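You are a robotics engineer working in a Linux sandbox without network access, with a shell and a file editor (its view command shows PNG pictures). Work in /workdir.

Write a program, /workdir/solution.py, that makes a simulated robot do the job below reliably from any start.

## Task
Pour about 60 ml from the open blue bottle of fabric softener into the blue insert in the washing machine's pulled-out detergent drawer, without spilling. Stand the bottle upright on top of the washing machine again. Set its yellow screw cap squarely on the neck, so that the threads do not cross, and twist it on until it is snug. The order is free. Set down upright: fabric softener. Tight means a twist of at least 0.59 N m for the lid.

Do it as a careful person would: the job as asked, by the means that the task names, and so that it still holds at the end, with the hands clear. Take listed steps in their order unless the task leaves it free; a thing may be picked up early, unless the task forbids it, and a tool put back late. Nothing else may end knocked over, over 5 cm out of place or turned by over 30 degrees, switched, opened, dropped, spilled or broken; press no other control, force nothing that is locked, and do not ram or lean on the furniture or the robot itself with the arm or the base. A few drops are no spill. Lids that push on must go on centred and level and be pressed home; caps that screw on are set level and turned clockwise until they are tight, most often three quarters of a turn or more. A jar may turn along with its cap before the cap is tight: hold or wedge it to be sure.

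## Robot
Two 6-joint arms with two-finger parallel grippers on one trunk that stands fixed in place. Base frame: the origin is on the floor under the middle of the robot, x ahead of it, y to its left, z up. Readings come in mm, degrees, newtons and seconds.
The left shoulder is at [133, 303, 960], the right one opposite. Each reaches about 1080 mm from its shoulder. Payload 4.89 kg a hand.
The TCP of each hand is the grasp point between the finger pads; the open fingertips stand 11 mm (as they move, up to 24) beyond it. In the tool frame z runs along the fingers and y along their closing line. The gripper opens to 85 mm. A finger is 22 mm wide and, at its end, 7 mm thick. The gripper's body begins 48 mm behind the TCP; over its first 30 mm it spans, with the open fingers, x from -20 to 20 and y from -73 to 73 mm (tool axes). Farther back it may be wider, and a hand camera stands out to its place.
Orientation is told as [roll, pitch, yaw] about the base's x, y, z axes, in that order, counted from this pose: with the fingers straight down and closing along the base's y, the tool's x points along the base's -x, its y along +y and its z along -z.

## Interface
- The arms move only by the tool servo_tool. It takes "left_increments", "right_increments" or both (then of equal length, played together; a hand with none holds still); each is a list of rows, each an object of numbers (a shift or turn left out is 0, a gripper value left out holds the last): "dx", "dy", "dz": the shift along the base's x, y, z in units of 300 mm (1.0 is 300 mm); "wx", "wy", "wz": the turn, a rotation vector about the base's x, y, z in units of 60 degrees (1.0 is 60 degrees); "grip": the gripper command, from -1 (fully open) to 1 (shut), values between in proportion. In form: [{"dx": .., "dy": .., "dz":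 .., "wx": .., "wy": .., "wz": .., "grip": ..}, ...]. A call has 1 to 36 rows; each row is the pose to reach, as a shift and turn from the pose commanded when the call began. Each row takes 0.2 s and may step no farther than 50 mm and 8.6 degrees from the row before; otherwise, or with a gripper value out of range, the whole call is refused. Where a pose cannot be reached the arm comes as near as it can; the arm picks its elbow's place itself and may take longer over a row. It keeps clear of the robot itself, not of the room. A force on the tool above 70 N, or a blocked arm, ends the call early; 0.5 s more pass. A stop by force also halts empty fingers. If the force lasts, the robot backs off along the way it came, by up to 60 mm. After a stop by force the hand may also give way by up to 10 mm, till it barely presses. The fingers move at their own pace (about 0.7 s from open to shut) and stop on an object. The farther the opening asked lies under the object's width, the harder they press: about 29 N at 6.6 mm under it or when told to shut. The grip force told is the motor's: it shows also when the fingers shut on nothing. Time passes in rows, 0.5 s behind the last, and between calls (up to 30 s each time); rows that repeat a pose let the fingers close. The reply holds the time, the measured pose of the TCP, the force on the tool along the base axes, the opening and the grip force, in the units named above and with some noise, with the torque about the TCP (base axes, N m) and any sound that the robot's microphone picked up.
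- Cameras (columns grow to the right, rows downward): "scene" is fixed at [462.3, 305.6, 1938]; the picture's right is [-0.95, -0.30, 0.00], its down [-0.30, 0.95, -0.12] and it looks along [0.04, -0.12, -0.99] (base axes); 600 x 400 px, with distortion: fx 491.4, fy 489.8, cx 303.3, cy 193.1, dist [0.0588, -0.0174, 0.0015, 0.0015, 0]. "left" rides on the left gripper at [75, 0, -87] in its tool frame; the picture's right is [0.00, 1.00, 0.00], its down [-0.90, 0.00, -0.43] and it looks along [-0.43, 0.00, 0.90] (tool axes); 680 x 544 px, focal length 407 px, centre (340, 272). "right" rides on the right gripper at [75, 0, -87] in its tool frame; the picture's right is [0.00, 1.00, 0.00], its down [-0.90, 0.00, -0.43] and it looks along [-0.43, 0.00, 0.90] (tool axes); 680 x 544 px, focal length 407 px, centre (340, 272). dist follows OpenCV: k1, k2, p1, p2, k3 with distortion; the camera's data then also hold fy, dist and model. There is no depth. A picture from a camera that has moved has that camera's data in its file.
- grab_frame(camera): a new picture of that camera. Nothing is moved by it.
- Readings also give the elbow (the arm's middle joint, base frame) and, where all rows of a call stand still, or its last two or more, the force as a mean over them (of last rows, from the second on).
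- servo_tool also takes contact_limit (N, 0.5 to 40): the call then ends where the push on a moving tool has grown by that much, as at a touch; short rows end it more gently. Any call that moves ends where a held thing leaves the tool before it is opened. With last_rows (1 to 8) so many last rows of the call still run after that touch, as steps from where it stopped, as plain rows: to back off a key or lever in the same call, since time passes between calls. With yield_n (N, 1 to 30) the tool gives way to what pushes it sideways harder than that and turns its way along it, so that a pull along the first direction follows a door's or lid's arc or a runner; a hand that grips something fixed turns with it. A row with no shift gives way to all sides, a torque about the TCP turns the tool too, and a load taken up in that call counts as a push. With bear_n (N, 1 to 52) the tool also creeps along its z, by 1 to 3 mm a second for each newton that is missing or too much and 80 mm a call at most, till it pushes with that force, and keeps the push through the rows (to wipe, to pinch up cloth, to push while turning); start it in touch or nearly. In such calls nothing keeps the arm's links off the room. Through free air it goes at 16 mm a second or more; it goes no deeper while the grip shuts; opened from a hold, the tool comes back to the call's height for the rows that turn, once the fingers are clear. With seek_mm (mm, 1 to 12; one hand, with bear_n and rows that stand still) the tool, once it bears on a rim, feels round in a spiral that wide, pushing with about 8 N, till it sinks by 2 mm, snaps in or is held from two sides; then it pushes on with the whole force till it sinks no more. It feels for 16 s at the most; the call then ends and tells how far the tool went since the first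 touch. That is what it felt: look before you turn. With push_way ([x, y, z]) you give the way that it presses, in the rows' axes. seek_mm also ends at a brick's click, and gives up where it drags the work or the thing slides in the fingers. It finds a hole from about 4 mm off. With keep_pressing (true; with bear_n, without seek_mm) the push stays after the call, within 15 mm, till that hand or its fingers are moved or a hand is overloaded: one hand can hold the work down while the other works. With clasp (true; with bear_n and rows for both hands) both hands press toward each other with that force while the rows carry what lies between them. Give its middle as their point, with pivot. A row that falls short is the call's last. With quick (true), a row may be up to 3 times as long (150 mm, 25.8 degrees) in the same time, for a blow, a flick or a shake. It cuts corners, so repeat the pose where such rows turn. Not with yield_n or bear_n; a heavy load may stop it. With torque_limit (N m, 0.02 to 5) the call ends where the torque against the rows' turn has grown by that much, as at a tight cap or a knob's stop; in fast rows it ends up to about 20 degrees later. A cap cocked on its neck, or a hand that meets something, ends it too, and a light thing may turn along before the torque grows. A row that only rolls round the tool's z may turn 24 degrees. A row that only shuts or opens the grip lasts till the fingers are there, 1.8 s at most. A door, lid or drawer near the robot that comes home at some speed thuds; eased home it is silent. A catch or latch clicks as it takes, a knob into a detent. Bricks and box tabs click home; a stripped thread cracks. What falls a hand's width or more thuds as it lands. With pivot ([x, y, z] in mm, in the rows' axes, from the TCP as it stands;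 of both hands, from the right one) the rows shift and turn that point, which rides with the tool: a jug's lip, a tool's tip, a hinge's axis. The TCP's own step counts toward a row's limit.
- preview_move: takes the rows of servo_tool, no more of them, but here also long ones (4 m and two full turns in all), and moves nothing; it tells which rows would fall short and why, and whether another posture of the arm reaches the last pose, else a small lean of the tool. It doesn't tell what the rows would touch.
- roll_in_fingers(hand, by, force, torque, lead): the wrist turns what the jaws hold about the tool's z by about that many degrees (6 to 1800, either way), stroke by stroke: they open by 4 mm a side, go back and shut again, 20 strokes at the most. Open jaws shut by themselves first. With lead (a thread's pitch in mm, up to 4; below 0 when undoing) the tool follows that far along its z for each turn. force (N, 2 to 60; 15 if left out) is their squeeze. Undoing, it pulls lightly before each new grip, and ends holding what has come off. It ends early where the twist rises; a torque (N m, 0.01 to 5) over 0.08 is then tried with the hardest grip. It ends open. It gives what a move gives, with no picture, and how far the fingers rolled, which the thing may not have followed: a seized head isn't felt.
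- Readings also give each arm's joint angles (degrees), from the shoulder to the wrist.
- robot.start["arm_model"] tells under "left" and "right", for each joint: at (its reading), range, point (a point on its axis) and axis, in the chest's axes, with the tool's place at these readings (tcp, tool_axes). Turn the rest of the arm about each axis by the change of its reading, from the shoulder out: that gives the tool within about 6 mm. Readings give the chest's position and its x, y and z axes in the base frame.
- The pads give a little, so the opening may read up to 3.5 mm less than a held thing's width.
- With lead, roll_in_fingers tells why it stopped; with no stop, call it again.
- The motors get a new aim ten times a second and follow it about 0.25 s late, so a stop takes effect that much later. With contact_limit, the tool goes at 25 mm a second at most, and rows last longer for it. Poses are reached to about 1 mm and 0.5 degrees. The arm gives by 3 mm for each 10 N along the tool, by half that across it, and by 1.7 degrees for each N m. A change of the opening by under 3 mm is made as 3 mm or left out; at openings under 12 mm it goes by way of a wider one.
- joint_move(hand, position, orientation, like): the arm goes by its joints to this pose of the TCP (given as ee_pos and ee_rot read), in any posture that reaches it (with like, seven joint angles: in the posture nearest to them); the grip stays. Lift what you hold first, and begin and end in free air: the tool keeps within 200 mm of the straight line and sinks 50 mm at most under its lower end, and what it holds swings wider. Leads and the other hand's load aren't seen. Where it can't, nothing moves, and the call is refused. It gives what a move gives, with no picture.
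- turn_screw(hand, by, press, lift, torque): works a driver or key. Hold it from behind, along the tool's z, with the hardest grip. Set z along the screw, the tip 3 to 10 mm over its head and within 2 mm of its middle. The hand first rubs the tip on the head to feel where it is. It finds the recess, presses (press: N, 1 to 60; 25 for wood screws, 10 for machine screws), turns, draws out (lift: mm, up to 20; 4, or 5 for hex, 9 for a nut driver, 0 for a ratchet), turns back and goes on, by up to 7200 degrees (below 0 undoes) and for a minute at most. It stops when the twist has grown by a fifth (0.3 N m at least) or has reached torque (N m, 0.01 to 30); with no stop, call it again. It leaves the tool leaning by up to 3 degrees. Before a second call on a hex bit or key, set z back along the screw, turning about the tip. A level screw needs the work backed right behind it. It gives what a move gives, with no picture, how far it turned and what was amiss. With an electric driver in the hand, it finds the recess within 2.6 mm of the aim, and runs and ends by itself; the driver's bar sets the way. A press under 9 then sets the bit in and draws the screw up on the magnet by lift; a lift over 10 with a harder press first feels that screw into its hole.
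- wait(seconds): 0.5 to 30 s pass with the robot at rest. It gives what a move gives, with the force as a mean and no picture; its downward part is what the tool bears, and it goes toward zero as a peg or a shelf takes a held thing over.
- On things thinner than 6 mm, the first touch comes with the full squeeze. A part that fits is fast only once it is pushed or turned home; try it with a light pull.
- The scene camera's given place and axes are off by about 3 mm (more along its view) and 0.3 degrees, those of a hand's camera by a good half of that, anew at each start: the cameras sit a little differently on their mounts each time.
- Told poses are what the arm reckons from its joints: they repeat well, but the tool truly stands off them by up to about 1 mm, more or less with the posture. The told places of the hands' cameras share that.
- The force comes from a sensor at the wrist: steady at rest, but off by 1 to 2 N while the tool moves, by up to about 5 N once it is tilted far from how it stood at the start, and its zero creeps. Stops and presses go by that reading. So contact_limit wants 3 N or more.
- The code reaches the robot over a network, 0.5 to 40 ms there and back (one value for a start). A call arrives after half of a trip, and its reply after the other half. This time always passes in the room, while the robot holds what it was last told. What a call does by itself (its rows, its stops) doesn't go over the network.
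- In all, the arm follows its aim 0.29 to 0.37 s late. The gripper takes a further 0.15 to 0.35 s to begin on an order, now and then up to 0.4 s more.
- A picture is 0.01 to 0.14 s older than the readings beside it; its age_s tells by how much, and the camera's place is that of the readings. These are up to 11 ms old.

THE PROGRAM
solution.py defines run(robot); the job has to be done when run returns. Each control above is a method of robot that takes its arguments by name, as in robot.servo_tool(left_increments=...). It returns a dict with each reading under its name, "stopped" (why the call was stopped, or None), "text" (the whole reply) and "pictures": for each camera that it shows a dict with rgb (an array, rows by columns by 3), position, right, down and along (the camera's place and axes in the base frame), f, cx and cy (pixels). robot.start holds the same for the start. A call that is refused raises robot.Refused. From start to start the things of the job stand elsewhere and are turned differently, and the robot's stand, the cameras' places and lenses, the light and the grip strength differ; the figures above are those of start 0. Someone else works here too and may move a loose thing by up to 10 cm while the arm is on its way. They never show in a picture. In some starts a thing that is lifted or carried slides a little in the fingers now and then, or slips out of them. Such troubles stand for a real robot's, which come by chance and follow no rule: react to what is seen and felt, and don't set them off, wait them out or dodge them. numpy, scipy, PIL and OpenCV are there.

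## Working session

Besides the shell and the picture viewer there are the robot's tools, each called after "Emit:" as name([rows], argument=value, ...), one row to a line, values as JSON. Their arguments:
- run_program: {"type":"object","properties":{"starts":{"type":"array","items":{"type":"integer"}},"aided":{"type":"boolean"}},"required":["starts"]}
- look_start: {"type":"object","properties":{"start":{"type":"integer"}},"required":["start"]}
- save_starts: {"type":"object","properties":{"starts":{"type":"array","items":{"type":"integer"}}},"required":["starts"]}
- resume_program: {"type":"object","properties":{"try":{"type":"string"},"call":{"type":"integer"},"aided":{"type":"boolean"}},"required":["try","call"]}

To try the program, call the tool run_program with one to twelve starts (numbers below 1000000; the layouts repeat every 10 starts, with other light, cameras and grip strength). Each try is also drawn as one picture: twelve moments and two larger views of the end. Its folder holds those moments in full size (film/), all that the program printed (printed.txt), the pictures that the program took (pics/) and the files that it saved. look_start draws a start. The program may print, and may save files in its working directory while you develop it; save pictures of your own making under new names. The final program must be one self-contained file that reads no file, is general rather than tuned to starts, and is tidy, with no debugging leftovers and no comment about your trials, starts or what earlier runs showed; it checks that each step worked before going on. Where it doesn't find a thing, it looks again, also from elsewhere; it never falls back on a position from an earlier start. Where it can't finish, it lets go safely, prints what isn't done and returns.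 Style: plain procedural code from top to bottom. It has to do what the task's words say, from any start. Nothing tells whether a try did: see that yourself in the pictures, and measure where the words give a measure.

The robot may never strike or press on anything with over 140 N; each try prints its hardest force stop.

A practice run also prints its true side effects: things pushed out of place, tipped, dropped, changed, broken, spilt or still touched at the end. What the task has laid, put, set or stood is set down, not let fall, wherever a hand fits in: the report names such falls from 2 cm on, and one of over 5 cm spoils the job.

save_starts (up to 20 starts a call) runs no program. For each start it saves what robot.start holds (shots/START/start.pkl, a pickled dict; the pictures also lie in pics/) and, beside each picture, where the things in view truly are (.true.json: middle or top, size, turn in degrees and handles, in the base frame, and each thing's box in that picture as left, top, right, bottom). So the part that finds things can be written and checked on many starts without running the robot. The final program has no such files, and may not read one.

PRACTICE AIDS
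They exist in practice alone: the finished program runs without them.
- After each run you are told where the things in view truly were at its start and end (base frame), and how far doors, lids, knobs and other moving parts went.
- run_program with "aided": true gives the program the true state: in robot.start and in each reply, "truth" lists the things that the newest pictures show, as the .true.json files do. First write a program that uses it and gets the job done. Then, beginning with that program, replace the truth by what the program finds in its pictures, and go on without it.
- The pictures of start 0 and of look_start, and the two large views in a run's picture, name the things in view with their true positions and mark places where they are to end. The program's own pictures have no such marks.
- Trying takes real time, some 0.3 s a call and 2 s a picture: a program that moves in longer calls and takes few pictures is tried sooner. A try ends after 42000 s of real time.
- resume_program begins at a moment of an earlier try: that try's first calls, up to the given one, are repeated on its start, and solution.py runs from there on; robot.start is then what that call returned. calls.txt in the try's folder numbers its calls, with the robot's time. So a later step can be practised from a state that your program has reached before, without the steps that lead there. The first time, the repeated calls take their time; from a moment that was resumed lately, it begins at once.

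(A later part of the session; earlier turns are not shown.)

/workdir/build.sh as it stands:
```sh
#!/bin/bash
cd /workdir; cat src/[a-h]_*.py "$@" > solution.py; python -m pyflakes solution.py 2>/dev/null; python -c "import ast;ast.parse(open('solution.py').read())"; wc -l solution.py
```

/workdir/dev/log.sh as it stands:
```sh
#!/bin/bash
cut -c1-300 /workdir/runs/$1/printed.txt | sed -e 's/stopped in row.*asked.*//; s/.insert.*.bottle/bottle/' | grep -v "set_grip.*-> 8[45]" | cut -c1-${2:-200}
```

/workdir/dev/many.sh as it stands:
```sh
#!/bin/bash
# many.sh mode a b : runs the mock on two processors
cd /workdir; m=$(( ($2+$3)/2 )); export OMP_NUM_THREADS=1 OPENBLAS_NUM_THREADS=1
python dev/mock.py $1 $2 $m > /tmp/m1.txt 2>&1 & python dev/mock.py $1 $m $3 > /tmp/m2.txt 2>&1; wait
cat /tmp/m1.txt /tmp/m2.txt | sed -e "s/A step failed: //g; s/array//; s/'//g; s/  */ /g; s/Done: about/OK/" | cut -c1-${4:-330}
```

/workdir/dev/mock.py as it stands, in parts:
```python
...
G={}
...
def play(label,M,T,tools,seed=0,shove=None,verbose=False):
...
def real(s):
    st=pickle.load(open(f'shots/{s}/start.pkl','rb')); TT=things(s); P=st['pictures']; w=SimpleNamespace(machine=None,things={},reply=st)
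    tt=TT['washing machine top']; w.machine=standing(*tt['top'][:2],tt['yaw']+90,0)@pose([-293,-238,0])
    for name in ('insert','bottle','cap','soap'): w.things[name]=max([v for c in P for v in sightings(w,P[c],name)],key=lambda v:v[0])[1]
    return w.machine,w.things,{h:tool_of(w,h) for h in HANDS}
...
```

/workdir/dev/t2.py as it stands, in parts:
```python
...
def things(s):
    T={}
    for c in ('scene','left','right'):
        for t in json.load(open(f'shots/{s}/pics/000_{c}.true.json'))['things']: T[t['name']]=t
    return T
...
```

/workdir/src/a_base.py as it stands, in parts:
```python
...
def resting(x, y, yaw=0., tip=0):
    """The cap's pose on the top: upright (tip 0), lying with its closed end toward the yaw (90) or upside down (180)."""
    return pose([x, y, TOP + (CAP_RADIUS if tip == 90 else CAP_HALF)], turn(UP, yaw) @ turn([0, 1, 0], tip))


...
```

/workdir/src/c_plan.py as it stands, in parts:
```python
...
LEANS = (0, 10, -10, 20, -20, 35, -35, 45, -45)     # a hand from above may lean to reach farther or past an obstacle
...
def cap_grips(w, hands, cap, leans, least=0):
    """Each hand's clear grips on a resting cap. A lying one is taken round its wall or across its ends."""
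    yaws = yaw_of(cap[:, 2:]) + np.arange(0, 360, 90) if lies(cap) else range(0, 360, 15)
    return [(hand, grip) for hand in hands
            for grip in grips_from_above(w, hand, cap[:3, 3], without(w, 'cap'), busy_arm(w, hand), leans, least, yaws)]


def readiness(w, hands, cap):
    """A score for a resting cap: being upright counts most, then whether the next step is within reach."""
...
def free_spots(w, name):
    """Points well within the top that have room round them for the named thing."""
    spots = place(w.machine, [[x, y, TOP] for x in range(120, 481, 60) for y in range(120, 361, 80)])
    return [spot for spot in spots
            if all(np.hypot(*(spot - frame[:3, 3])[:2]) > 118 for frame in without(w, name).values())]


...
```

```bash
cd /workdir; sed -i 's/for x in range(120, 481, 60) for y in range(120, 361, 80)/for x in range(120, 541, 60) for y in range(110, 351, 80)/' src/c_plan.py; dev/many.sh real 0 40 260 | grep -v "\[\(b, \)\?\(c0, \)\?OK"; echo; DROPS=1 dev/many.sh real 0 30 330; ./build.sh dev/trace.py
```

```text
2 t 364 cpu 12 looks 31 (right, 30, 1, -1, 868) station [293. 127.] 45 ml 62 worst (-12.0, right, servo, ([504., 216., 960.]), 257) [c-, cannot stand the cap upright within reach., c0, OK 62 ml] 
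32 t 349 cpu 28 looks 32 (right, 60, 1, -1, 876) station [331. 117.] 60 ml 69 worst (-3.7, right, servo, ([616., 221., 960.]), 250) [c-, cannot stand the cap upright within reach., c0, OK 69 ml] 

0 t 407 cpu 9 looks 37 (right, 60, 1, -1, 868) station [253. 231.] 60 ml 57 worst (-5.8, left, servo, ([ 357., 434., 1251.]), 1) [b, DROP u536 v181 tip90 soap222 bot326, c90, c0, OK 57 ml] 
1 t 416 cpu 10 looks 36 (right, 45, 1, -1, 868) station [253. 199.] 45 ml 57 worst (-6.1, left, servo, ([ 429., 408., 1258.]), 1) [DROP u454 v43 tip180 soap322 bot288, c90, c90, c0, OK 57 ml] 
2 t 405 cpu 12 looks 41 (right, 30, 1, -1, 868) station [292. 127.] 60 ml 62 worst (-12.0, right, servo, ([504., 216., 960.]), 257) [c-, cannot stand the cap upright within reach., c0, DROP u100 v59 tip0 soap384 bot205, OK 62 ml] 
3 t 398 cpu 8 looks 37 (right, 30, 1, -1, 868) station [208. 194.] -150 ml 68 worst (-10.2, right, joint, ([ 72., 137., 910.]), 250) [b, DROP u511 v164 tip90 soap172 bot304, c90, c0, OK 68 ml] 
4 t 435 cpu 9 looks 37 (right, 30, 1, -1, 868) station [291. 120.] -135 ml 54 worst (-12.0, right, servo, ([552., 210., 960.]), 329) [b, DROP u391 v200 tip180 soap155 bot141, c90, c0, OK 55 ml] 
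5 t 429 cpu 9 looks 40 (right, 45, 1, -1, 868) station [246. 202.] -135 ml 58 worst (-0.0, right, servo, ([587., 266., 960.]), 425) [b, DROP u412 v229 tip90 soap137 bot168, c90, c0, OK 57 ml] 
6 t 442 cpu 8 looks 38 (right, 30, 1, -1, 868) station [256. 235.] 30 ml 57 worst (-10.7, right, servo, ([ 573., -127., 876.]), 146) [b, DROP u589 v133 tip90 soap217 bot379, c90, c0, c0, OK 57 ml] 
7 t 371 cpu 7 looks 36 (left, -45, 1, -1, 884) station [295. 196.] -180 ml 58 worst (-0.0, left, servo, ([637., -45., 960.]), 368) [b, DROP u484 v205 tip90 soap141 bot189, c90, c0, OK 58 ml] 
8 t 341 cpu 7 looks 34 (right, 150, -1, 1, 884) station [ 92. 129.] -30 ml 61 worst (-3.0, left, servo, ([ 630., 191., 1103.]), 272) [b, DROP u458 v140 tip90 soap265 bot365, c0, OK 61 ml] 
9 t 427 cpu 9 looks 39 (right, 45, 1, -1, 868) station [210. 233.] -135 ml 57 worst (-16.1, left, servo, ([ 441., 423., 1276.]), 1) [b, DROP u364 v141 tip90 soap224 bot178, c90, c0, OK 57 ml] 
10 t 398 cpu 7 looks 37 (right, 60, 1, -1, 868) station [254. 237.] 60 ml 57 worst (-32.9, right, joint, ([ 517., 179., 1379.]), 294) [b, DROP u518 v190 tip90 soap207 bot308, c0, OK 57 ml] 
11 t 370 cpu 7 looks 34 (right, 45, 1, -1, 868) station [249. 165.] 45 ml 67 worst (-0.0, right, servo, ([590., 230., 960.]), 367) [DROP u472 v234 tip90 soap181 bot225, c90, c0, OK 67 ml] 
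12 t 413 cpu 13 looks 37 (right, 60, 1, -1, 868) station [285. 235.] 75 ml 62 worst (-6.4, right, servo, ([589., -73., 876.]), 67) [c0, DROP u155 v91 tip90 soap321 bot114, c90, c0, OK 62 ml] 
13 t 441 cpu 8 looks 39 (right, 30, 1, -1, 868) station [290. 232.] -150 ml 57 worst (-2.8, left, servo, ([ 540., 327., 1060.]), 319) [b, DROP u369 v103 tip90 soap272 bot184, c90, c0, OK 57 ml] 
14 t 445 cpu 9 looks 40 (right, 45, 1, -1, 868) station [292. 130.] 45 ml 57 worst (-12.0, right, servo, ([586., 212., 960.]), 339) [b, DROP u448 v132 tip180 soap240 bot208, c90, c0, OK 57 ml] 
15 t 382 cpu 9 looks 37 (right, 45, 1, -1, 868) station [252. 191.] 45 ml 56 worst (-0.3, left, servo, ([831., 335., 897.]), 256) [DROP u395 v299 tip90 soap81 bot211, c-, b, c90, c0, OK 56 ml] 
16 t 401 cpu 8 looks 36 (right, 60, 1, -1, 876) station [329. 228.] 60 ml 56 worst (-12.0, right, servo, ([557., 215., 960.]), 297) [b, DROP u525 v159 tip90 soap179 bot324, c90, c0, OK 57 ml] 
17 t 350 cpu 5 looks 35 (left, -45, 1, -1, 868) station [288. 197.] -180 ml 57 worst (-3.7, left, servo, ([ 203., -208., 876.]), 98) [b, DROP u435 v151 tip0 soap190 bot156, OK 57 ml] 
18 t 311 cpu 5 looks 32 (right, 150, -1, 1, 884) station [ 92. 132.] -30 ml 59 worst (-0.2, right, servo, ([ 325., -118., 892.]), 114) [b, DROP u512 v127 tip0 soap284 bot419, OK 59 ml] 
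19 t 410 cpu 8 looks 36 (right, 45, 1, -1, 868) station [327. 237.] 60 ml 59 worst (-12.0, right, servo, ([533., 209., 960.]), 304) [b, DROP u436 v275 tip90 soap79 bot203, c90, c0, OK 59 ml] 
20 t 409 cpu 8 looks 36 (right, 60, 1, -1, 868) station [327. 194.] 60 ml 62 worst (-12.0, right, servo, ([505., 217., 960.]), 308) [b, DROP u416 v135 tip180 soap207 bot230, c90, c0, OK 62 ml] 
21 t 346 cpu 8 looks 32 (right, 45, 1, -1, 868) station [246. 197.] 45 ml 55 worst (-6.1, left, servo, ([ 429., 409., 1258.]), 1) [DROP u524 v115 tip90 soap301 bot290, c0, OK 55 ml] 
22 t 356 cpu 7 looks 32 (right, 30, 1, -1, 868) station [295. 123.] 45 ml 60 worst (-12.0, right, servo, ([507., 214., 960.]), 250) [DROP u415 v188 tip90 soap55 bot160, c0, OK 60 ml] 
23 t 374 cpu 6 looks 34 (right, 45, 1, -1, 868) station [333. 238.] -120 ml 56 worst (-12.0, right, servo, ([592., 215., 960.]), 274) [b, DROP u547 v55 tip0 soap283 bot329, c0, OK 56 ml] 
24 t 416 cpu 8 looks 37 (right, 45, 1, -1, 868) station [284. 131.] 45 ml 61 worst (-12.0, right, servo, ([579., 211., 960.]), 310) [b, DROP u483 v291 tip90 soap165 bot255, c90, c0, OK 61 ml] 
25 t 387 cpu 9 looks 37 (right, 45, 1, -1, 868) station [289. 171.] -135 ml 66 worst (-2.9, right, servo, ([507., 130., 875.]), 278) [b, DROP u544 v209 tip90 soap251 bot299, c90, c0, OK 67 ml] 
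26 t 421 cpu 8 looks 36 (right, 15, 1, -1, 868) station [328. 240.] 60 ml 58 worst (-12.0, right, servo, ([551., 221., 960.]), 316) [b, DROP u376 v168 tip180 soap229 bot132, c90, c0, OK 58 ml] 
27 t 374 cpu 7 looks 37 (left, -45, 1, -1, 884) station [294. 196.] 180 ml 56 worst (-0.0, left, servo, ([636., -44., 960.]), 371) [b, DROP u468 v192 tip90 soap155 bot213, c90, c0, OK 56 ml] 
28 t 371 cpu 7 looks 38 (right, 150, -1, 1, 884) station [ 85. 126.] -30 ml 57 worst (-2.3, left, servo, ([ 619., 192., 1031.]), 292) [b, DROP u307 v58 tip90 soap372 bot233, c0, OK 57 ml] 
29 t 334 cpu 6 looks 35 (right, 45, 1, -1, 868) station [249. 238.] -135 ml 68 worst (-16.5, left, servo, ([ 441., 423., 1276.]), 1) [b, DROP u397 v266 tip0 soap103 bot190, c0, OK 69 ml] 
1551 solution.py
```

```bash
cd /workdir; cat > /tmp/d.py <<'E'
import sys; sys.path.insert(0,'dev'); sys.argv=['x']
from mock import *
_c=G['cap_moves']
def c(w,hands):
    r=_c(w,hands); cap=w.things['cap']; print('moves',len(r),hands,'now',readiness(w,hands,cap),[(l,len(cap_grips(w,hands,cap,(l,)))) for l in LEANS])
    for s in free_spots(w,'cap'):
        t=resting(*s[:2]); print((np.linalg.inv(w.machine)@t)[:2,3],readiness(w,hands,t),len(cap_grips(w,['left'],t,(0,),3)),len(cap_grips(w,['left'],t,(10,-10),0)),end=' | ')
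    print(); return r
G['cap_moves']=c
play(2,*real(2),seed=2); play(32,*real(12),seed=32,shove='cap')
E
python /tmp/d.py
```

```text
moves 10 ['left'] now 0 [(0, 0), (10, 2), (-10, 0), (20, 0), (-20, 0), (35, 0), (-35, 0), (45, 0), (-45, 0)]
[120. 110.] 0 0 0 | [120. 190.] 0 0 0 | [120. 270.] 2 7 16 | [120. 350.] 0 0 14 | [180. 350.] 0 0 8 | [240. 350.] 0 0 2 | [300. 350.] 0 0 1 | [360. 110.] 0 0 0 | [360. 350.] 0 0 0 | [420. 110.] 0 0 9 | [420. 350.] 0 0 0 | [480. 110.] 2 17 8 | [480. 350.] 0 0 0 | [540. 110.] 0 0 6 | [540. 350.] 0 0 0 | 
moves 90 ('left', 'right') now 0 [(0, 0), (10, 0), (-10, 0), (20, 2), (-20, 0), (35, 4), (-35, 4), (45, 4), (-45, 4)]
[120. 110.] 2 18 34 | [120. 190.] 2 6 14 | [120. 270.] 2 18 30 | [120. 350.] 0 0 16 | [180. 350.] 0 0 9 | [240. 350.] 0 0 3 | [300. 350.] 0 0 1 | [360. 110.] 0 0 0 | [360. 350.] 0 0 0 | [420. 350.] 0 0 0 | [480. 350.] 0 0 0 | [540. 110.] 0 0 8 | [540. 350.] 0 0 0 | 
2 t 364 cpu 12 looks 31 ('right', 30, 1, -1, 868) station [293. 127.] 45 ml 62 worst (-12.0, 'right', 'servo', array([504., 216., 960.]), 257) ['c-', 'A step failed: cannot stand the cap upright within reach.', 'c0', 'Done: about 62 ml'] 
moves 160 ['left'] now 0 [(0, 0), (10, 4), (-10, 4), (20, 1), (-20, 1), (35, 0), (-35, 0), (45, 0), (-45, 0)]
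[120. 110.] 0 0 3 | [120. 190.] 2 15 34 | [120. 270.] 2 20 28 | [120. 350.] 0 0 12 | [180. 110.] 0 0 0 | [180. 270.] 2 12 17 | [180. 350.] 0 0 8 | [240. 350.] 0 0 3 | [300. 350.] 0 0 0 | [360. 350.] 0 0 0 | [420. 110.] 0 0 0 | [480. 110.] 0 0 6 | [480. 350.] 0 0 0 | [540. 110.] 0 0 5 | [540. 350.] 0 0 0 | 
moves 560 ('left', 'right') now 0 [(0, 0), (10, 4), (-10, 4), (20, 7), (-20, 6), (35, 6), (-35, 5), (45, 7), (-45, 6)]
[120. 110.] 2 23 44 | [120. 190.] 2 22 43 | [120. 270.] 2 22 30 | [120. 350.] 0 0 12 | [180. 110.] 2 10 18 | [180. 270.] 2 17 19 | [180. 350.] 0 0 8 | [240. 350.] 0 0 3 | [300. 350.] 0 0 0 | [360. 350.] 0 0 0 | [420. 110.] 0 0 0 | [480. 110.] 0 0 8 | [540. 110.] 0 0 5 | [540. 350.] 0 0 0 | 
32 t 349 cpu 26 looks 32 ('right', 60, 1, -1, 876) station [331. 117.] 60 ml 69 worst (-3.7, 'right', 'servo', array([616., 221., 960.]), 250) ['c-', 'A step failed: cannot stand the cap upright within reach.', 'c0', 'Done: about 69 ml'] 
```

Emit:
run_program(starts=[63,66,52,57])

```text
start 63: the program ran to its end; ended at 322 s after 169 calls; force stops 0; side effects: none; picture: runs/037_start63/film.png
truly, at the start (base frame, mm): fabric softener middle [701.0, 348.0, 981.0], turned -5.0 degrees; detergent insert middle [526.0, -4.0, 766.0], turned 90.0 degrees; washing machine top top [690.0, 310.0, 850.0], turned -90.0 degrees
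truly, at the end (base frame, mm): fabric softener middle [612.0, 268.0, 981.0], turned 42.0 degrees; detergent insert middle [526.0, -4.0, 766.0], turned 90.0 degrees; lid middle [612.0, 268.0, 1099.0], turned -151.0 degrees; washing machine programme dial middle [683.0, 68.0, 779.0], turned to 0.0 degrees (shut 0.0, open 300.0); washing machine detergent drawer middle [504.0, -33.0, 763.0], slid to 170.0 (shut 0.0, open 170.0); gall soap bottle cap middle [905.0, 410.0, 1019.0], turned -90.0 degrees; gall soap bottle middle [905.0, 410.0, 938.0], turned -90.0 degrees
truly, parts that move: washing machine programme dial turns from 0 (shut) to 300 (open) degrees: 0 at the start, 0 to 0 on the way, 0 at the end; washing machine detergent drawer slides from 0 (shut) to 170 (open) mm: 170 at the start, 170 to 170 on the way, 170 at the end; washing machine start key slides from 0 (shut) to 2 (open) mm: -0 at the start, -0 to -0 on the way, -0 at the end; washing machine power key slides from 0 (shut) to 2 (open) mm: -0 at the start, -0 to -0 on the way, -0 at the end; washing machine door turns from 0 (shut) to 125 (open) degrees: 0 at the start, 0 to 0 on the way, 0 at the end; tumble dryer programme dial turns from 0 (shut) to 210 (open) degrees: 0 at the start, 0 to 0 on the way, 0 at the end
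share 0.84
 137.7 check_hold  -> None share 0.81 lever 149.4 used 148.7 lip error [ 1.8  0.  -2.1]
 143.1 pour_once  -> 16.000 asked 89.86 poured 60.0 real 16422
 145.1 check_hold  -> None share 0.88 lever 149.5 used 148.7 lip error [ 2.1  0.  -2.6]
 165.5 weigh  -> 432.826 tilt 67.9 tare 193 gap 61.2
       DIAG force -258.4 sd 22, torque sd 8.1 [435. 420. 440. 436. 416. 426. 433. 435. 448. 431. 430. 430. 440. 440.]
 165.5 aim_at_insert  -> None <[521.4  -3.3 741. ] yaw 0> share 0.88
 165.5 check_hold  -> None share 0.81 lever 148.5 used 148.7 lip error [-1.   0.  -1.2]
 170.9 pour_once  -> 16.000 asked 91.16 poured 60.0 real 16712
 172.9 check_hold  -> None share 0.84 lever 149.6 used 148.7 lip error [ 3.  0. -3.]
 193.3 weigh  -> 413.958 tilt 67.9 tare 193 gap 61.2
       DIAG force -252.1 sd 27, torque sd 8.9 [406. 392. 404. 412. 422. 408. 422. 424. 419. 412. 422. 423. 418. 413.]
 193.3 pour_into_insert  -> None 
 219.7 carry_bottle  -> True 
 224.5   servo right {'contact_limit': 4} p [605.5, 261.2, 960.3] F [-1.5, -1.8, -1.1] gap 60.9 | stopped in row 22 (right hand): the force on the tool changed by as much as was asked; the commanded pose now 
 226.0 set_grip ['right'] -> 85.200 
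 226.0 stand_bottle  -> None 
 228.9 set_grip ['right'] -> 61.200 42.9
 232.4 has_stayed ['left', 'cap'] -> True <[847. 220. 868.] yaw 0> share 0.59 
 234.2 has_stayed ['left', 'cap'] -> True <[847.5 219.8 868. ] yaw 0> share 0.62 
 239.2 set_grip ['left'] -> 49.600 42.6
 241.5 cap_in_hand  -> <[848.5 219.  989.1] yaw -0> share 1.00 
 241.5 take_cap  -> <[848.5 219.  989.1] yaw -0> 
 245.2 cap_in_hand  -> <[ 649.5  269.6 1166.7] yaw -0> share 1.00 
 253.1   servo left {'bear_n': 8} p [610.3, 271.0, 1141.7] F [0.01, -0.01, 6.34] gap 49.6 | 
 253.1 cap_in_hand  -> <[ 611.3  271.3 1128.2] yaw -0> share 1.00 
 261.5   servo left {'bear_n': 8, 'seek_mm': 4} p [612.2, 274.4, 1113.8] F [0.35, 0.13, 6.62] gap 49.6 | the left tool went since the first touch: [1.8, 3.1, -27.6] / stopped in row 18 (left hand): it sank and bears again, or is held from two sides; the commanded pose is now t
 261.5 cap_in_hand  -> <[ 612.2  274.  1100.2] yaw -0> share 1.00 
 261.5 seat_cap  -> True mouth [ 611.7  272.6 1087. ]
 306.8 set_grip ['left'] -> 48.800 42.2
 314.4 tighten_cap  -> True ([-0.07, -0.13, 0.86], [-0.18, 0.19, -0.83], [619.3, 274.8, 1115.5])
 315.8 set_grip ['left'] -> 85.200 
 319.5 set_grip ['right'] -> 85.200 
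Done: about 66 ml poured, and the bottle stands closed on the machine.

start 66: the program ran to its end; ended at 315 s after 170 calls; force stops 0; side effects: none; picture: runs/037_start66/film.png
truly, at the start (base frame, mm): fabric softener middle [560.0, 230.0, 981.0], turned 173.0 degrees; detergent insert middle [500.0, 18.0, 766.0], turned -23.0 degrees; washing machine top top [690.0, 310.0, 850.0], turned -90.0 degrees
truly, at the end (base frame, mm): fabric softener middle [609.0, 267.0, 981.0], turned -155.0 degrees; detergent insert middle [500.0, 18.0, 766.0], turned -23.0 degrees; washing machine top top [690.0, 310.0, 850.0], turned -90.0 degrees; lid middle [609.0, 267.0, 1099.0], turned 0.0 degrees; washing machine programme dial middle [683.0, 68.0, 779.0], turned to 0.0 degrees (shut 0.0, open 300.0); washing machine detergent drawer middle [504.0, -33.0, 763.0], slid to 170.0 (shut 0.0, open 170.0); gall soap bottle cap middle [921.0, 410.0, 1019.0], turned -90.0 degrees
truly, parts that move: washing machine programme dial turns from 0 (shut) to 300 (open) degrees: 0 at the start, 0 to 0 on the way, 0 at the end; washing machine detergent drawer slides from 0 (shut) to 170 (open) mm: 170 at the start, 170 to 170 on the way, 170 at the end; washing machine start key slides from 0 (shut) to 2 (open) mm: -0 at the start, -0 to -0 on the way, -0 at the end; washing machine power key slides from 0 (shut) to 2 (open) mm: -0 at the start, -0 to -0 on the way, -0 at the end; washing machine door turns from 0 (shut) to 125 (open) degrees: 0 at the start, 0 to 0 on the way, 0 at the end; tumble dryer programme dial turns from 0 (shut) to 210 (open) degrees: 0 at the start, 0 to 0 on the way, 0 at the end
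 error [ -4.2   0.7 -11.6]
 148.0 pour_once  -> 16.000 asked 90.99 poured 60.0 real 16488
 150.2 check_hold  -> None share 0.88 lever 148.5 used 148.5 lip error [  2.5   0.7 -10.3]
 171.2 weigh  -> 434.740 tilt 67.5 tare -88 gap 61.2
       DIAG force -206.1 sd 9, torque sd 4.5 [433. 436. 435. 435. 433. 433. 431. 433. 430. 429. 446. 442. 432. 438.]
 171.2 aim_at_insert  -> None <[501.   15.9 741. ] yaw 71> share 0.78
 171.2 check_hold  -> None share 0.88 lever 148.9 used 148.5 lip error [  3.2   0.7 -10. ]
 176.4 pour_once  -> 16.000 asked 91.70 poured 62.1 real 16781
 178.7 check_hold  -> None share 0.88 lever 148.7 used 148.5 lip error [ 2.4  0.7 -9.8]
 199.7 weigh  -> 427.662 tilt 67.8 tare -88 gap 61.2
       DIAG force -191.3 sd 12, torque sd 7.3 [423. 427. 414. 429. 423. 439. 433. 439. 420. 427. 439. 429. 420. 427.]
 199.7 pour_into_insert  -> None 
 228.6 carry_bottle  -> True 
 234.4   servo right {'contact_limit': 4} p [600.1, 263.0, 960.3] F [-4.0, 4.7, -0.5] gap 61.2 | stopped in row 26 (right hand): the force on the tool changed by as much as was asked; the commanded pose now 
 235.6   servo right {'contact_limit': 4} p [600.2, 263.0, 960.3] F [-3.7, 4.7, -0.3] gap 61.2 | stopped in row 3 (right hand): the force on the tool changed by as much as was asked; the commanded pose now l
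 236.7   servo right {'contact_limit': 4} p [600.2, 262.9, 960.3] F [-4.1, 4.7, 0.3] gap 61.2 | stopped in row 3 (right hand): the force on the tool changed by as much as was asked; the commanded pose now l
 238.2 set_grip ['right'] -> 85.200 
 238.2 stand_bottle  -> None 
 241.3 set_grip ['right'] -> 61.200 40.0
 247.2 has_stayed ['left', 'cap'] -> True <[851.2 221.5 868. ] yaw 0> share 0.66 
 249.0 has_stayed ['left', 'cap'] -> True <[850.5 221.8 868. ] yaw 0> share 0.66 
 254.3 set_grip ['left'] -> 49.700 38.8
 256.6 cap_in_hand  -> <[851.5 223.9 988.4] yaw 0> share 1.00 
 256.6 take_cap  -> <[851.5 223.9 988.4] yaw 0> 
 260.4 cap_in_hand  -> <[ 645.3  269.8 1166.2] yaw 0> share 1.00 
 268.1   servo left {'bear_n': 8} p [610.0, 267.0, 1112.7] F [0.36, 1.0, 2.84] gap 49.7 | 
 268.1 cap_in_hand  -> <[ 610.9  269.3 1098.2] yaw -0> share 0.97 
 268.1 seat_cap  -> True mouth [ 610.5  268.9 1087. ]
 301.3 set_grip ['left'] -> 49.200 39.0
 307.8 tighten_cap  -> True ([0.0, 0.04, 0.76], [-0.17, 0.19, -1.5], [610.1, 266.7, 1110.5])
 309.3 set_grip ['left'] -> 85.200 
 312.9 set_grip ['right'] -> 85.200 
Done: about 59 ml poured, and the bottle stands closed on the machine.

start 52: the program ran to its end; ended at 438 s after 274 calls; force stops 0; side effects: none; picture: runs/037_start52/film.png
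truly, at the start (base frame, mm): fabric softener middle [497.0, 192.0, 981.0], turned -97.0 degrees; detergent insert middle [455.0, 15.0, 766.0], turned 40.0 degrees; washing machine top top [640.0, 310.0, 850.0], turned -90.0 degrees
truly, at the end (base frame, mm): fabric softener middle [603.0, 271.0, 981.0], turned -155.0 degrees; detergent insert middle [455.0, 15.0, 766.0], turned 40.0 degrees; lid middle [603.0, 271.0, 1099.0], turned 4.0 degrees; washing machine programme dial middle [633.0, 69.0, 779.0], turned to 0.0 degrees (shut 0.0, open 300.0); gall soap bottle cap middle [790.0, 309.0, 1019.0], turned -90.0 degrees; washing machine detergent drawer middle [454.0, -33.0, 763.0], slid to 170.0 (shut 0.0, open 170.0); gall soap bottle middle [790.0, 309.0, 938.0], turned -90.0 degrees
truly, parts that move: washing machine detergent drawer slides from 0 (shut) to 170 (open) mm: 170 at the start, 170 to 170 on the way, 170 at the end; washing machine programme dial turns from 0 (shut) to 300 (open) degrees: 0 at the start, 0 to 0 on the way, 0 at the end; washing machine start key slides from 0 (shut) to 2 (open) mm: -0 at the start, -0 to -0 on the way, -0 at the end; washing machine power key slides from 0 (shut) to 2 (open) mm: -0 at the start, -0 to -0 on the way, -0 at the end; washing machine door turns from 0 (shut) to 125 (open) degrees: 0 at the start, 0 to 0 on the way, 0 at the end; tumble dryer programme dial turns from 0 (shut) to 210 (open) degrees: 0 at the start, 0 to 0 on the way, 0 at the end
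4} p [835.6, 187.7, 897.3] F [0.3, 1.2, 0.0] gap 49.2 | stopped in row 3 (left hand): the force on the tool changed by as much as was asked; the commanded pose now li
 329.8   servo left {'contact_limit': 4} p [835.5, 187.7, 897.3] F [0.4, 0.7, -0.5] gap 49.2 | stopped in row 4 (left hand): the force on the tool changed by as much as was asked; the commanded pose now li
 331.0 set_grip ['left'] -> 85.200 
 333.0 move_over_top FAILED Trouble('the left hand fell short of its goal')
 333.0 take_cap FAILED Trouble('the left hand fell short of its goal')
A step failed: the left hand fell short of its goal.
 333.8 set_grip ['left'] -> 85.200 
 335.2 set_grip ['right'] -> 85.200 
 337.4 survey  -> None {'insert': '<[460.9   8.8 741. ] yaw -55>', 'bottle': '<[605.4 235.9 850. ] yaw 31>', 'cap': '<[836.8 200.6 868. ] yaw 0>', 'soap': '<[787.9 308.3 850. ] yaw 0>'}
 343.6 has_stayed ['left', 'cap'] -> True <[829.6 199.3 868. ] yaw 0> share 0.69 
 346.8 has_stayed ['left', 'bottle'] -> True <[597.1 235.3 850. ] yaw 35> share 1.00 
 347.8 has_stayed ['left', 'bottle'] -> True <[597.2 235.2 850. ] yaw 35> share 1.00 
 349.6 has_stayed ['left', 'bottle'] -> True <[597.2 235.2 850. ] yaw 35> share 1.00 
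 353.7 set_grip ['right'] -> 61.200 27.6
 353.7 take_bottle  -> None 
 358.1 carry_bottle  -> True 
 362.5   servo right {'contact_limit': 4} p [596.4, 266.1, 960.2] F [-1.5, -0.2, 3.4] gap 61.2 | stopped in row 20 (right hand): the force on the tool changed by as much as was asked; the commanded pose now 
 363.9 set_grip ['right'] -> 85.200 
 363.9 stand_bottle  -> None 
 366.7 set_grip ['right'] -> 61.200 28.7
 369.7 has_stayed ['left', 'cap'] -> True <[830.4 199.1 868. ] yaw 0> share 0.62 
 371.4 has_stayed ['left', 'cap'] -> True <[829.9 199.1 868. ] yaw 0> share 0.72 
 376.4 set_grip ['left'] -> 49.600 28.8
 378.6 cap_in_hand  -> <[831.6 201.2 991.9] yaw 0> share 0.97 
 378.6 take_cap  -> <[831.6 201.2 991.9] yaw 0> 
 382.5 cap_in_hand  -> <[ 639.5  273.6 1166. ] yaw 15> share 1.00 
 390.2   servo left {'bear_n': 8} p [602.1, 274.5, 1112.1] F [0.74, 0.21, 3.15] gap 49.6 | 
 390.2 cap_in_hand  -> <[ 602.6  276.7 1101.4] yaw 15> share 0.97 
 390.2 seat_cap  -> True mouth [ 602.1  277.  1087. ]
 422.3 set_grip ['left'] -> 49.600 29.0
 430.8 tighten_cap  -> True ([-0.03, 0.19, 0.66], [-0.21, 0.34, -0.84], [604.1, 273.1, 1110.8])
 432.0 set_grip ['left'] -> 85.200 
 435.6 set_grip ['right'] -> 85.200 
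Done: about 66 ml poured, and the bottle stands closed on the machine.

start 57: the program ran to its end; ended at 317 s after 175 calls; force stops 0; side effects: none; picture: runs/037_start57/film.png
truly, at the start (base frame, mm): fabric softener middle [744.0, 77.0, 981.0], turned -115.0 degrees; detergent insert middle [329.0, -100.0, 766.0], turned -148.0 degrees; washing machine top top [672.0, -21.0, 850.0], turned -135.0 degrees
truly, at the end (base frame, mm): fabric softener middle [649.0, -45.0, 981.0], turned -48.0 degrees; detergent insert middle [329.0, -100.0, 766.0], turned -148.0 degrees; washing machine top top [672.0, -21.0, 850.0], turned -135.0 degrees; lid middle [649.0, -45.0, 1099.0], turned -49.0 degrees; washing machine programme dial middle [496.0, -187.0, 779.0], turned to 0.0 degrees (shut 0.0, open 300.0); gall soap bottle cap middle [871.0, -79.0, 1019.0], turned -135.0 degrees; gall soap bottle middle [871.0, -79.0, 938.0], turned -135.0 degrees; washing machine detergent drawer middle [297.0, -132.0, 763.0], slid to 170.0 (shut 0.0, open 170.0)
truly, parts that move: washing machine programme dial turns from 0 (shut) to 300 (open) degrees: 0 at the start, 0 to 0 on the way, 0 at the end; washing machine detergent drawer slides from 0 (shut) to 170 (open) mm: 170 at the start, 170 to 170 on the way, 170 at the end; washing machine start key slides from 0 (shut) to 2 (open) mm: -0 at the start, -0 to -0 on the way, -0 at the end; washing machine power key slides from 0 (shut) to 2 (open) mm: -0 at the start, -0 to -0 on the way, -0 at the end; tumble dryer programme dial turns from 0 (shut) to 210 (open) degrees: 0 at the start, 0 to 0 on the way, 0 at the end; washing machine door turns from 0 (shut) to 125 (open) degrees: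 0 at the start, 0 to 0 on the way, 0 at the end
 real 16191
 127.0 check_hold  -> None share 0.56 lever 148.1 used 148.0 lip error [-0.6  0.5 -0.1]
 147.6 weigh  -> 472.513 tilt 67.5 tare -77 gap 61.3
       DIAG force -561.2 sd 13, torque sd 7.0 [474. 473. 474. 474. 489. 469. 473. 465. 469. 483. 474. 469. 459. 469.]
 147.6 aim_at_insert  -> None <[333.7 -96.4 741. ] yaw 34> share 0.53
 147.6 check_hold  -> None share 0.59 lever 148.1 used 148.0 lip error [-0.6  0.5 -0.1]
 153.6 pour_once  -> 16.000 asked 90.63 poured 60.0 real 16498
 155.7 check_hold  -> None share 0.56 lever 148.1 used 148.0 lip error [-0.6  0.5 -0.1]
 176.3 weigh  -> 458.505 tilt 67.7 tare -77 gap 61.3
       DIAG force -540.4 sd 15, torque sd 5.3 [455. 465. 460. 460. 460. 460. 456. 461. 455. 450. 450. 471. 460. 455.]
 176.3 aim_at_insert  -> None <[333.3 -96.3 741. ] yaw 34> share 0.50
 176.3 check_hold  -> None share 0.59 lever 148.1 used 148.0 lip error [-0.6  0.5 -0.1]
 181.7 pour_once  -> 16.000 asked 91.52 poured 62.5 real 16765
 184.0 check_hold  -> None share 0.56 lever 148.1 used 148.0 lip error [-0.6  0.5 -0.1]
 204.6 weigh  -> 446.296 tilt 67.5 tare -77 gap 61.3
       DIAG force -522.2 sd 14, torque sd 6.9 [442. 446. 461. 436. 446. 440. 436. 451. 446. 456. 441. 450. 451. 446.]
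 204.6 pour_into_insert  -> None 
 233.6 carry_bottle  -> True 
 238.2   servo left {'contact_limit': 4} p [640.2, -37.9, 960.0] F [3.3, -0.6, -4.0] gap 61.3 | stopped in row 20 (left hand): the force on the tool changed by as much as was asked; the commanded pose now l
 239.4 set_grip ['left'] -> 85.100 
 239.4 stand_bottle  -> None 
 242.2 set_grip ['left'] -> 61.300 34.6
 246.1 has_stayed ['right', 'cap'] -> True <[ 720.9 -195.1  868. ] yaw 0> share 0.53 
 247.9 has_stayed ['right', 'cap'] -> True <[ 720.  -195.6  868. ] yaw 0> share 0.69 
 253.4 set_grip ['right'] -> 49.300 34.5
 255.7 cap_in_hand  -> <[ 719.9 -192.6  993.8] yaw 0> share 0.94 
 255.7 take_cap  -> <[ 719.9 -192.6  993.8] yaw 0> 
 260.4 cap_in_hand  -> <[ 679.   -32.6 1165.8] yaw 0> share 0.94 
 268.1   servo right {'bear_n': 8} p [648.4, -47.5, 1111.4] F [-0.16, -0.07, 3.58] gap 49.3 | 
 268.1 cap_in_hand  -> <[ 647.3  -45.  1102.1] yaw 0> share 0.94 
 268.1 seat_cap  -> True mouth [ 648.2  -45.1 1087. ]
 299.6 set_grip ['right'] -> 49.300 35.7
 309.7 tighten_cap  -> True ([-0.11, -0.09, -0.9], [-0.05, 0.14, 0.7], [648.6, -47.3, 1109.9])
 311.2 set_grip ['right'] -> 85.100 
 314.8 set_grip ['left'] -> 85.100 
Done: about 64 ml poured, and the bottle stands closed on the machine.
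```

```bash
cd /workdir; for s in 63 66 52 57; do mkdir -p keep/$s; cp -r runs/037_start$s/pics runs/037_start$s/printed.txt keep/$s/; done; dev/log.sh 037_start52 130 | grep -v "still\|DIAG" | head -75; for s in 63 66 57; do echo == $s; dev/log.sh 037_start$s 100 | grep -E "choose|check_hold|weigh|pour_once|follow_s|DIAG" | sed -e 's/, torque sd.*//; s/real.*//; s/ -> None//' | head -19; done
```

```text
   0.0 survey  -> None {bottle': '<[503.7 196.  850. ] yaw 82>', 'cap': '<[810.6 225.4 868. ] yaw 0>', 'soap': '<[790.9 311.5 850.
   0.0 choose_pour  -> right yaw 15 side 1 wrist -1 aim [452.6  15.6] lip 868 
  11.3 has_stayed ['left', 'bottle'] -> True <[495.7 194.7 850. ] yaw 82> share 0.94 
  20.4 has_stayed ['left', 'bottle'] -> True <[495.7 194.7 850. ] yaw 82> share 0.91 
  22.3 has_stayed ['left', 'bottle'] -> True <[495.6 194.7 850. ] yaw 81> share 0.91 
  26.5 set_grip ['right'] -> 61.200 27.7
  26.5 take_bottle  -> None 
  44.8 carry_bottle  -> True 
  55.6 weigh  -> 529.797 tilt 0.4 tare -137 gap 61.2
  61.6 aim_at_insert  -> None <[459.5   9.1 741. ] yaw -46> share 0.47
  61.6 check_hold  -> None share 0.75 lever 148.1 used 148.0 lip error [-3.7  0.2  0.3]
  62.5 check_hold  -> None share 0.72 lever 148.0 used 148.0 lip error [-3.5  0.2  0.2]
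  87.9 weigh  -> 530.628 tilt 66.8 tare -137 gap 60.4
  87.9 aim_at_insert  -> None <[461.  10. 741.] yaw -58> share 0.53
  87.9 check_hold  -> None share 0.69 lever 148.5 used 148.0 lip error [-1.8  0.2  1.7]
  94.6 follow_stream  -> 0.000 tilt 88.67 poured 4.9
  95.8 pour_once  -> 0.000 asked 88.61 poured 9.9 real 15876
  97.8 check_hold  -> None share 0.69 lever 147.9 used 148.0 lip error [-3.4  0.2  0.5]
 117.5 weigh  -> 530.771 tilt 66.8 tare -137 gap 60.4
 117.5 aim_at_insert  -> None <[460.5   9.2 741. ] yaw -54> share 0.53
 117.5 check_hold  -> None share 0.72 lever 148.3 used 148.0 lip error [-2.7  0.2  1.5]
 125.2 follow_stream  -> 0.000 tilt 89.58 poured -0.4
 126.4 pour_once  -> 0.000 asked 89.91 poured 4.6 real 16138
 128.4 check_hold  -> None share 0.78 lever 146.8 used 148.0 lip error [-7.4  0.2  5.9]
 148.1 weigh  -> 533.934 tilt 66.8 tare -137 gap 59.6
 148.1 aim_at_insert  -> None <[460.8   8.8 741. ] yaw -56> share 0.53
 148.1 check_hold  -> None share 0.78 lever 146.9 used 148.0 lip error [-7.1  0.2  6.5]
 155.2 follow_stream  -> 0.000 tilt 91.17 poured -2.1
 156.5 pour_once  -> 0.000 asked 91.21 poured 2.9 real 16426
 159.3 check_hold  -> None share 0.62 lever 147.3 used 148.0 lip error [-7.5  0.2 11.9]
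 179.0 weigh  -> 528.971 tilt 66.7 tare -137 gap 58.4
 179.0 aim_at_insert  -> None <[460.7   9.  741. ] yaw -55> share 0.53
 179.0 check_hold  -> None share 0.62 lever 147.1 used 148.0 lip error [-8.2  0.2 12.2]
 186.3 follow_stream  -> 21.684 tilt 92.67 poured 47.4
 187.5 pour_once  -> 21.684 asked 92.51 poured 60.0 real 16786
 189.7 check_hold  -> None share 0.59 lever 147.1 used 148.0 lip error [-8.2  0.2 12.2]
 209.5 weigh  -> 479.035 tilt 66.8 tare -137 gap 58.4
 209.5 aim_at_insert  -> None <[460.5   9.2 741. ] yaw -54> share 0.53
 209.5 check_hold  -> None share 0.62 lever 147.2 used 148.0 lip error [-8.6  0.2 12.8]
 214.9 pour_once  -> 16.000 asked 92.55 poured 62.2 real 17174
 217.1 check_hold  -> None share 0.59 lever 147.2 used 148.0 lip error [-8.6  0.2 12.8]
 236.8 weigh  -> 476.553 tilt 66.8 tare -137 gap 58.4
 236.8 aim_at_insert  -> None <[460.9   8.8 741. ] yaw -55> share 0.53
 236.8 check_hold  -> None share 0.62 lever 147.5 used 148.0 lip error [-8.6  0.2 12.7]
 242.5 pour_once  -> 16.000 asked 93.85 poured 64.7 real 17587
 244.9 check_hold  -> None share 0.59 lever 147.5 used 148.0 lip error [-8.6  0.2 12.7]
 264.6 weigh  -> 464.191 tilt 66.5 tare -137 gap 58.4
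 264.6 pour_into_insert  -> None 
 291.9 carry_bottle  -> True 
 296.2   servo right {'contact_limit': 4} p [597.5, 231.3, 948.2] F [-2.4, 0.2, 2.8] gap 58.4 | 
 297.6 stand_bottle  -> None 
 300.8 set_grip ['right'] -> 60.800 28.9
 315.3 has_stayed ['left', 'cap'] -> True <[799.7 217.7 868. ] yaw 0> share 0.72 
 318.5 has_stayed ['left', 'cap'] -> True <[799.4 217.5 868. ] yaw 0> share 0.75 
 323.6 set_grip ['left'] -> 49.600 27.4
 327.4   servo left {'contact_limit': 4} p [835.6, 187.7, 897.3] F [0.3, 1.0, -0.3] gap 49.2 | 
 328.6   servo left {'contact_limit': 4} p [835.6, 187.7, 897.3] F [0.3, 1.2, 0.0] gap 49.2 | 
 329.8   servo left {'contact_limit': 4} p [835.5, 187.7, 897.3] F [0.4, 0.7, -0.5] gap 49.2 | 
 333.0 move_over_top FAILED Trouble('the left hand fell short of its goal')
 333.0 take_cap FAILED Trouble('the left hand fell short of its goal')
A step failed: the left hand fell short of its goal.
 337.4 survey  -> None {bottle': '<[605.4 235.9 850. ] yaw 31>', 'cap': '<[836.8 200.6 868. ] yaw 0>', 'soap': '<[787.9 308.3 850.
 343.6 has_stayed ['left', 'cap'] -> True <[829.6 199.3 868. ] yaw 0> share 0.69 
 346.8 has_stayed ['left', 'bottle'] -> True <[597.1 235.3 850. ] yaw 35> share 1.00 
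 347.8 has_stayed ['left', 'bottle'] -> True <[597.2 235.2 850. ] yaw 35> share 1.00 
 349.6 has_stayed ['left', 'bottle'] -> True <[597.2 235.2 850. ] yaw 35> share 1.00 
 353.7 set_grip ['right'] -> 61.200 27.6
 353.7 take_bottle  -> None 
 358.1 carry_bottle  -> True 
 362.5   servo right {'contact_limit': 4} p [596.4, 266.1, 960.2] F [-1.5, -0.2, 3.4] gap 61.2 | 
 363.9 stand_bottle  -> None 
 366.7 set_grip ['right'] -> 61.200 28.7
 369.7 has_stayed ['left', 'cap'] -> True <[830.4 199.1 868. ] yaw 0> share 0.62 
 371.4 has_stayed ['left', 'cap'] -> True <[829.9 199.1 868. ] yaw 0> share 0.72 
 376.4 set_grip ['left'] -> 49.600 28.8
== 63
   0.0 choose_pour  -> right yaw 45 side 1 wrist -1 aim [525.3  -2.6] lip 868 
  75.0 weigh  -> 479.429 tilt 0.2 tare 193 gap 60.9
  81.1 check_hold  share 0.88 lever 149.2 used 148.0 lip error [ 0.9  0.  -1.4]
  82.0 check_hold  share 0.84 lever 148.7 used 148.7 lip error [-0.9  0.  -2.1]
 108.2 weigh  -> 479.791 tilt 67.7 tare 193 gap 61.2
       DIAG force -323.9 sd 20
 108.2 check_hold  share 0.84 lever 148.9 used 148.7 lip error [-0.3  0.  -0.6]
 113.4 follow_stream  -> 28.722 tilt 89.91 poured 28.7
 115.3 pour_once  -> 28.722 asked 89.86 poured 60.0 
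 117.3 check_hold  share 0.84 lever 149.1 used 148.7 lip error [ 0.4  0.  -0.1]
 137.7 weigh  -> 436.042 tilt 68.0 tare 193 gap 61.2
       DIAG force -281.8 sd 31
 137.7 check_hold  share 0.81 lever 149.4 used 148.7 lip error [ 1.8  0.  -2.1]
 143.1 pour_once  -> 16.000 asked 89.86 poured 60.0 
 145.1 check_hold  share 0.88 lever 149.5 used 148.7 lip error [ 2.1  0.  -2.6]
 165.5 weigh  -> 432.826 tilt 67.9 tare 193 gap 61.2
       DIAG force -258.4 sd 22
 165.5 check_hold  share 0.81 lever 148.5 used 148.7 lip error [-1.   0.  -1.2]
 170.9 pour_once  -> 16.000 asked 91.16 poured 60.0 
== 66
   0.0 choose_pour  -> right yaw 30 side 1 wrist -1 aim [501.2  16.2] lip 876 
  75.8 weigh  -> 486.356 tilt 0.1 tare -88 gap 61.2
  81.9 check_hold  share 0.88 lever 148.6 used 148.0 lip error [  3.6   0.7 -10.5]
  82.9 check_hold  share 0.84 lever 148.5 used 148.5 lip error [  2.4   0.7 -11.2]
 109.9 weigh  -> 486.247 tilt 67.7 tare -88 gap 61.2
       DIAG force -267.4 sd 11
 109.9 check_hold  share 0.84 lever 148.6 used 148.5 lip error [  2.4   0.7 -10.2]
 117.0 follow_stream  -> 2.268 tilt 89.67 poured 25.0
 118.3 pour_once  -> 2.268 asked 89.69 poured 30.7 
 120.4 check_hold  share 0.88 lever 147.1 used 148.5 lip error [ -5.5   0.7 -10.7]
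 141.4 weigh  -> 459.219 tilt 67.7 tare -88 gap 61.2
       DIAG force -256.3 sd 12
 141.4 check_hold  share 0.88 lever 147.4 used 148.5 lip error [ -4.2   0.7 -11.6]
 148.0 pour_once  -> 16.000 asked 90.99 poured 60.0 
 150.2 check_hold  share 0.88 lever 148.5 used 148.5 lip error [  2.5   0.7 -10.3]
 171.2 weigh  -> 434.740 tilt 67.5 tare -88 gap 61.2
       DIAG force -206.1 sd 9
 171.2 check_hold  share 0.88 lever 148.9 used 148.5 lip error [  3.2   0.7 -10. ]
 176.4 pour_once  -> 16.000 asked 91.70 poured 62.1 
== 57
   0.0 choose_pour  -> left yaw -45 side 1 wrist -1 aim [330.1 -95.5] lip 868 
  81.3 weigh  -> 500.678 tilt 0.2 tare -77 gap 61.3
  87.4 check_hold  share 0.56 lever 148.1 used 148.0 lip error [-0.6  0.5 -0.1]
  88.4 check_hold  share 0.56 lever 148.1 used 148.0 lip error [-0.6  0.5 -0.1]
 114.9 weigh  -> 510.388 tilt 67.4 tare -77 gap 61.3
       DIAG force -579.0 sd 14
 114.9 check_hold  share 0.56 lever 148.1 used 148.0 lip error [-0.6  0.5 -0.1]
 123.7 follow_stream  -> 0.000 tilt 89.60 poured 35.5
 124.9 pour_once  -> 0.000 asked 89.33 poured 40.5 
 127.0 check_hold  share 0.56 lever 148.1 used 148.0 lip error [-0.6  0.5 -0.1]
 147.6 weigh  -> 472.513 tilt 67.5 tare -77 gap 61.3
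       DIAG force -561.2 sd 13
 147.6 check_hold  share 0.59 lever 148.1 used 148.0 lip error [-0.6  0.5 -0.1]
 153.6 pour_once  -> 16.000 asked 90.63 poured 60.0 
 155.7 check_hold  share 0.56 lever 148.1 used 148.0 lip error [-0.6  0.5 -0.1]
 176.3 weigh  -> 458.505 tilt 67.7 tare -77 gap 61.3
       DIAG force -540.4 sd 15
 176.3 check_hold  share 0.59 lever 148.1 used 148.0 lip error [-0.6  0.5 -0.1]
 181.7 pour_once  -> 16.000 asked 91.52 poured 62.5 
```

View /workdir/runs/037_start52/film.png

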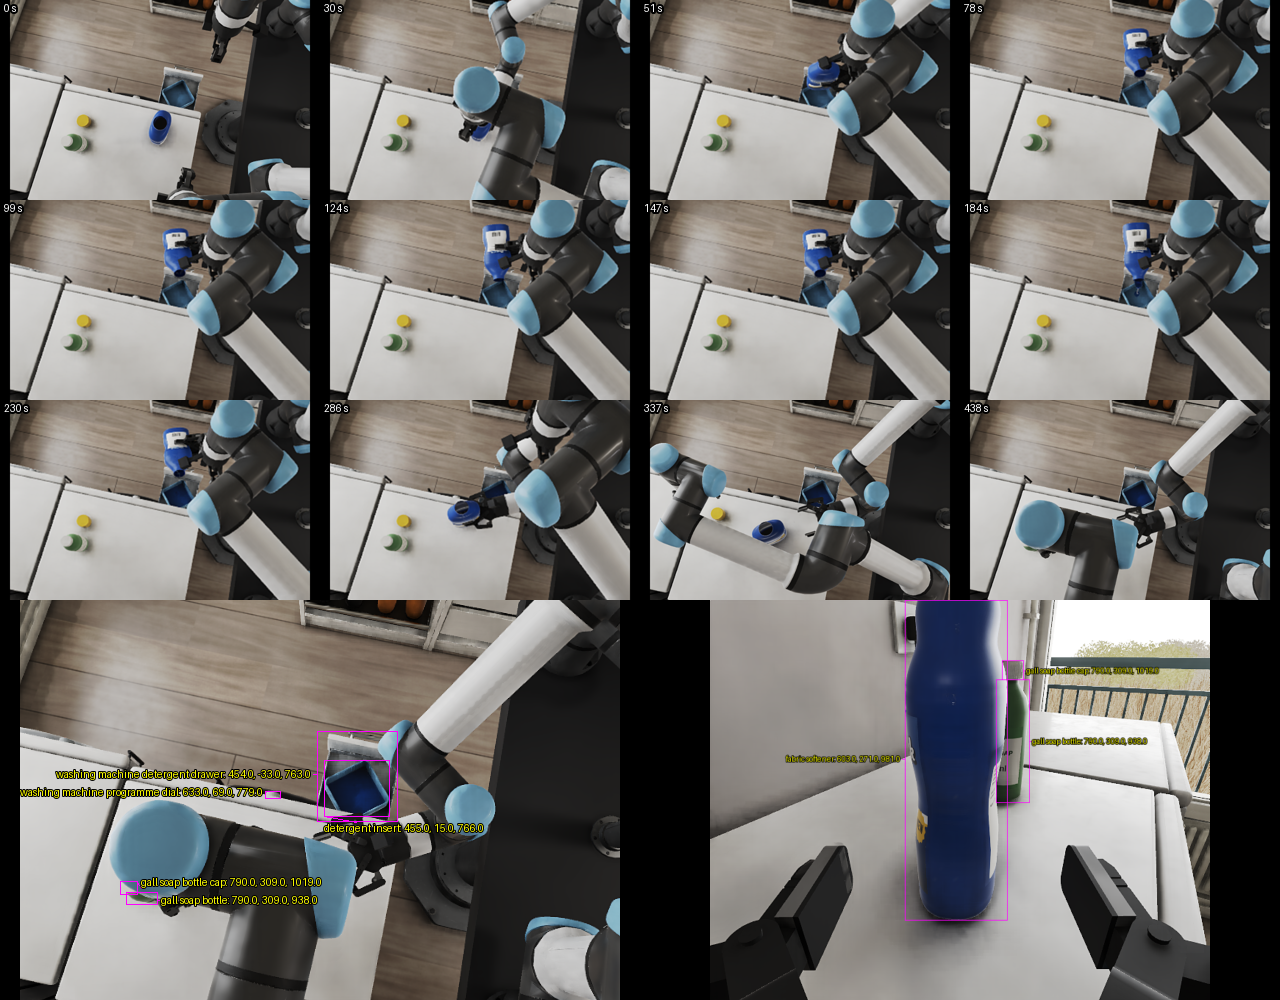

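```bash
cd /workdir; grep -E "^ 32[3-9]|^ 33[0-3]" runs/037_start52/printed.txt | cut -c1-330; grep -E " (31[5-9]|32[0-9]|33[0-7])\.[0-9] s" runs/037_start52/calls.txt; ls runs/037_start52/pics/*.png | tail -22 | xargs -n1 basename | tr '\n' ' '; ls runs/037_start52/film
```

```text
 323.6 set_grip ['left'] -> 49.600 27.4
 327.4   servo left {'contact_limit': 4} p [835.6, 187.7, 897.3] F [0.3, 1.0, -0.3] gap 49.2 | stopped in row 3 (left hand): the force on the tool changed by as much as was asked; the commanded pose now li
 328.6   servo left {'contact_limit': 4} p [835.6, 187.7, 897.3] F [0.3, 1.2, 0.0] gap 49.2 | stopped in row 3 (left hand): the force on the tool changed by as much as was asked; the commanded pose now li
 329.8   servo left {'contact_limit': 4} p [835.5, 187.7, 897.3] F [0.4, 0.7, -0.5] gap 49.2 | stopped in row 4 (left hand): the force on the tool changed by as much as was asked; the commanded pose now li
 331.0 set_grip ['left'] -> 85.200 
 333.0 move_over_top FAILED Trouble('the left hand fell short of its goal')
 333.0 take_cap FAILED Trouble('the left hand fell short of its goal')
 333.8 set_grip ['left'] -> 85.200 
210 315.3 s servo_tool
211 315.3 s grab_frame
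212 316.9 s servo_tool
213 318.5 s servo_tool
214 318.6 s grab_frame
215 321.4 s servo_tool
216 323.6 s servo_tool
217 326.2 s servo_tool
218 327.4 s servo_tool
219 328.6 s servo_tool
220 329.8 s servo_tool
221 331.0 s servo_tool
222 333.0 s servo_tool
223 333.8 s servo_tool
224 335.2 s servo_tool
225 337.4 s servo_tool
226 337.4 s grab_frame
227 337.4 s grab_frame
228 337.5 s grab_frame
179_left.png 184_left.png 200_left.png 201_left.png 206_left.png 222_left.png 246_left.png 249_left.png 262_scene.png 263_right.png 264_left.png 266_left.png 268_left.png 270_left.png 272_left.png 275_left.png 285_left.png 287_left.png 292_left.png 294_left.png 298_left.png 313_left.png 00_0s.png
01_30s.png
02_51s.png
03_78s.png
04_99s.png
05_124s.png
06_147s.png
07_184s.png
08_230s.png
09_286s.png
10_337s.png
11_438s.png
```

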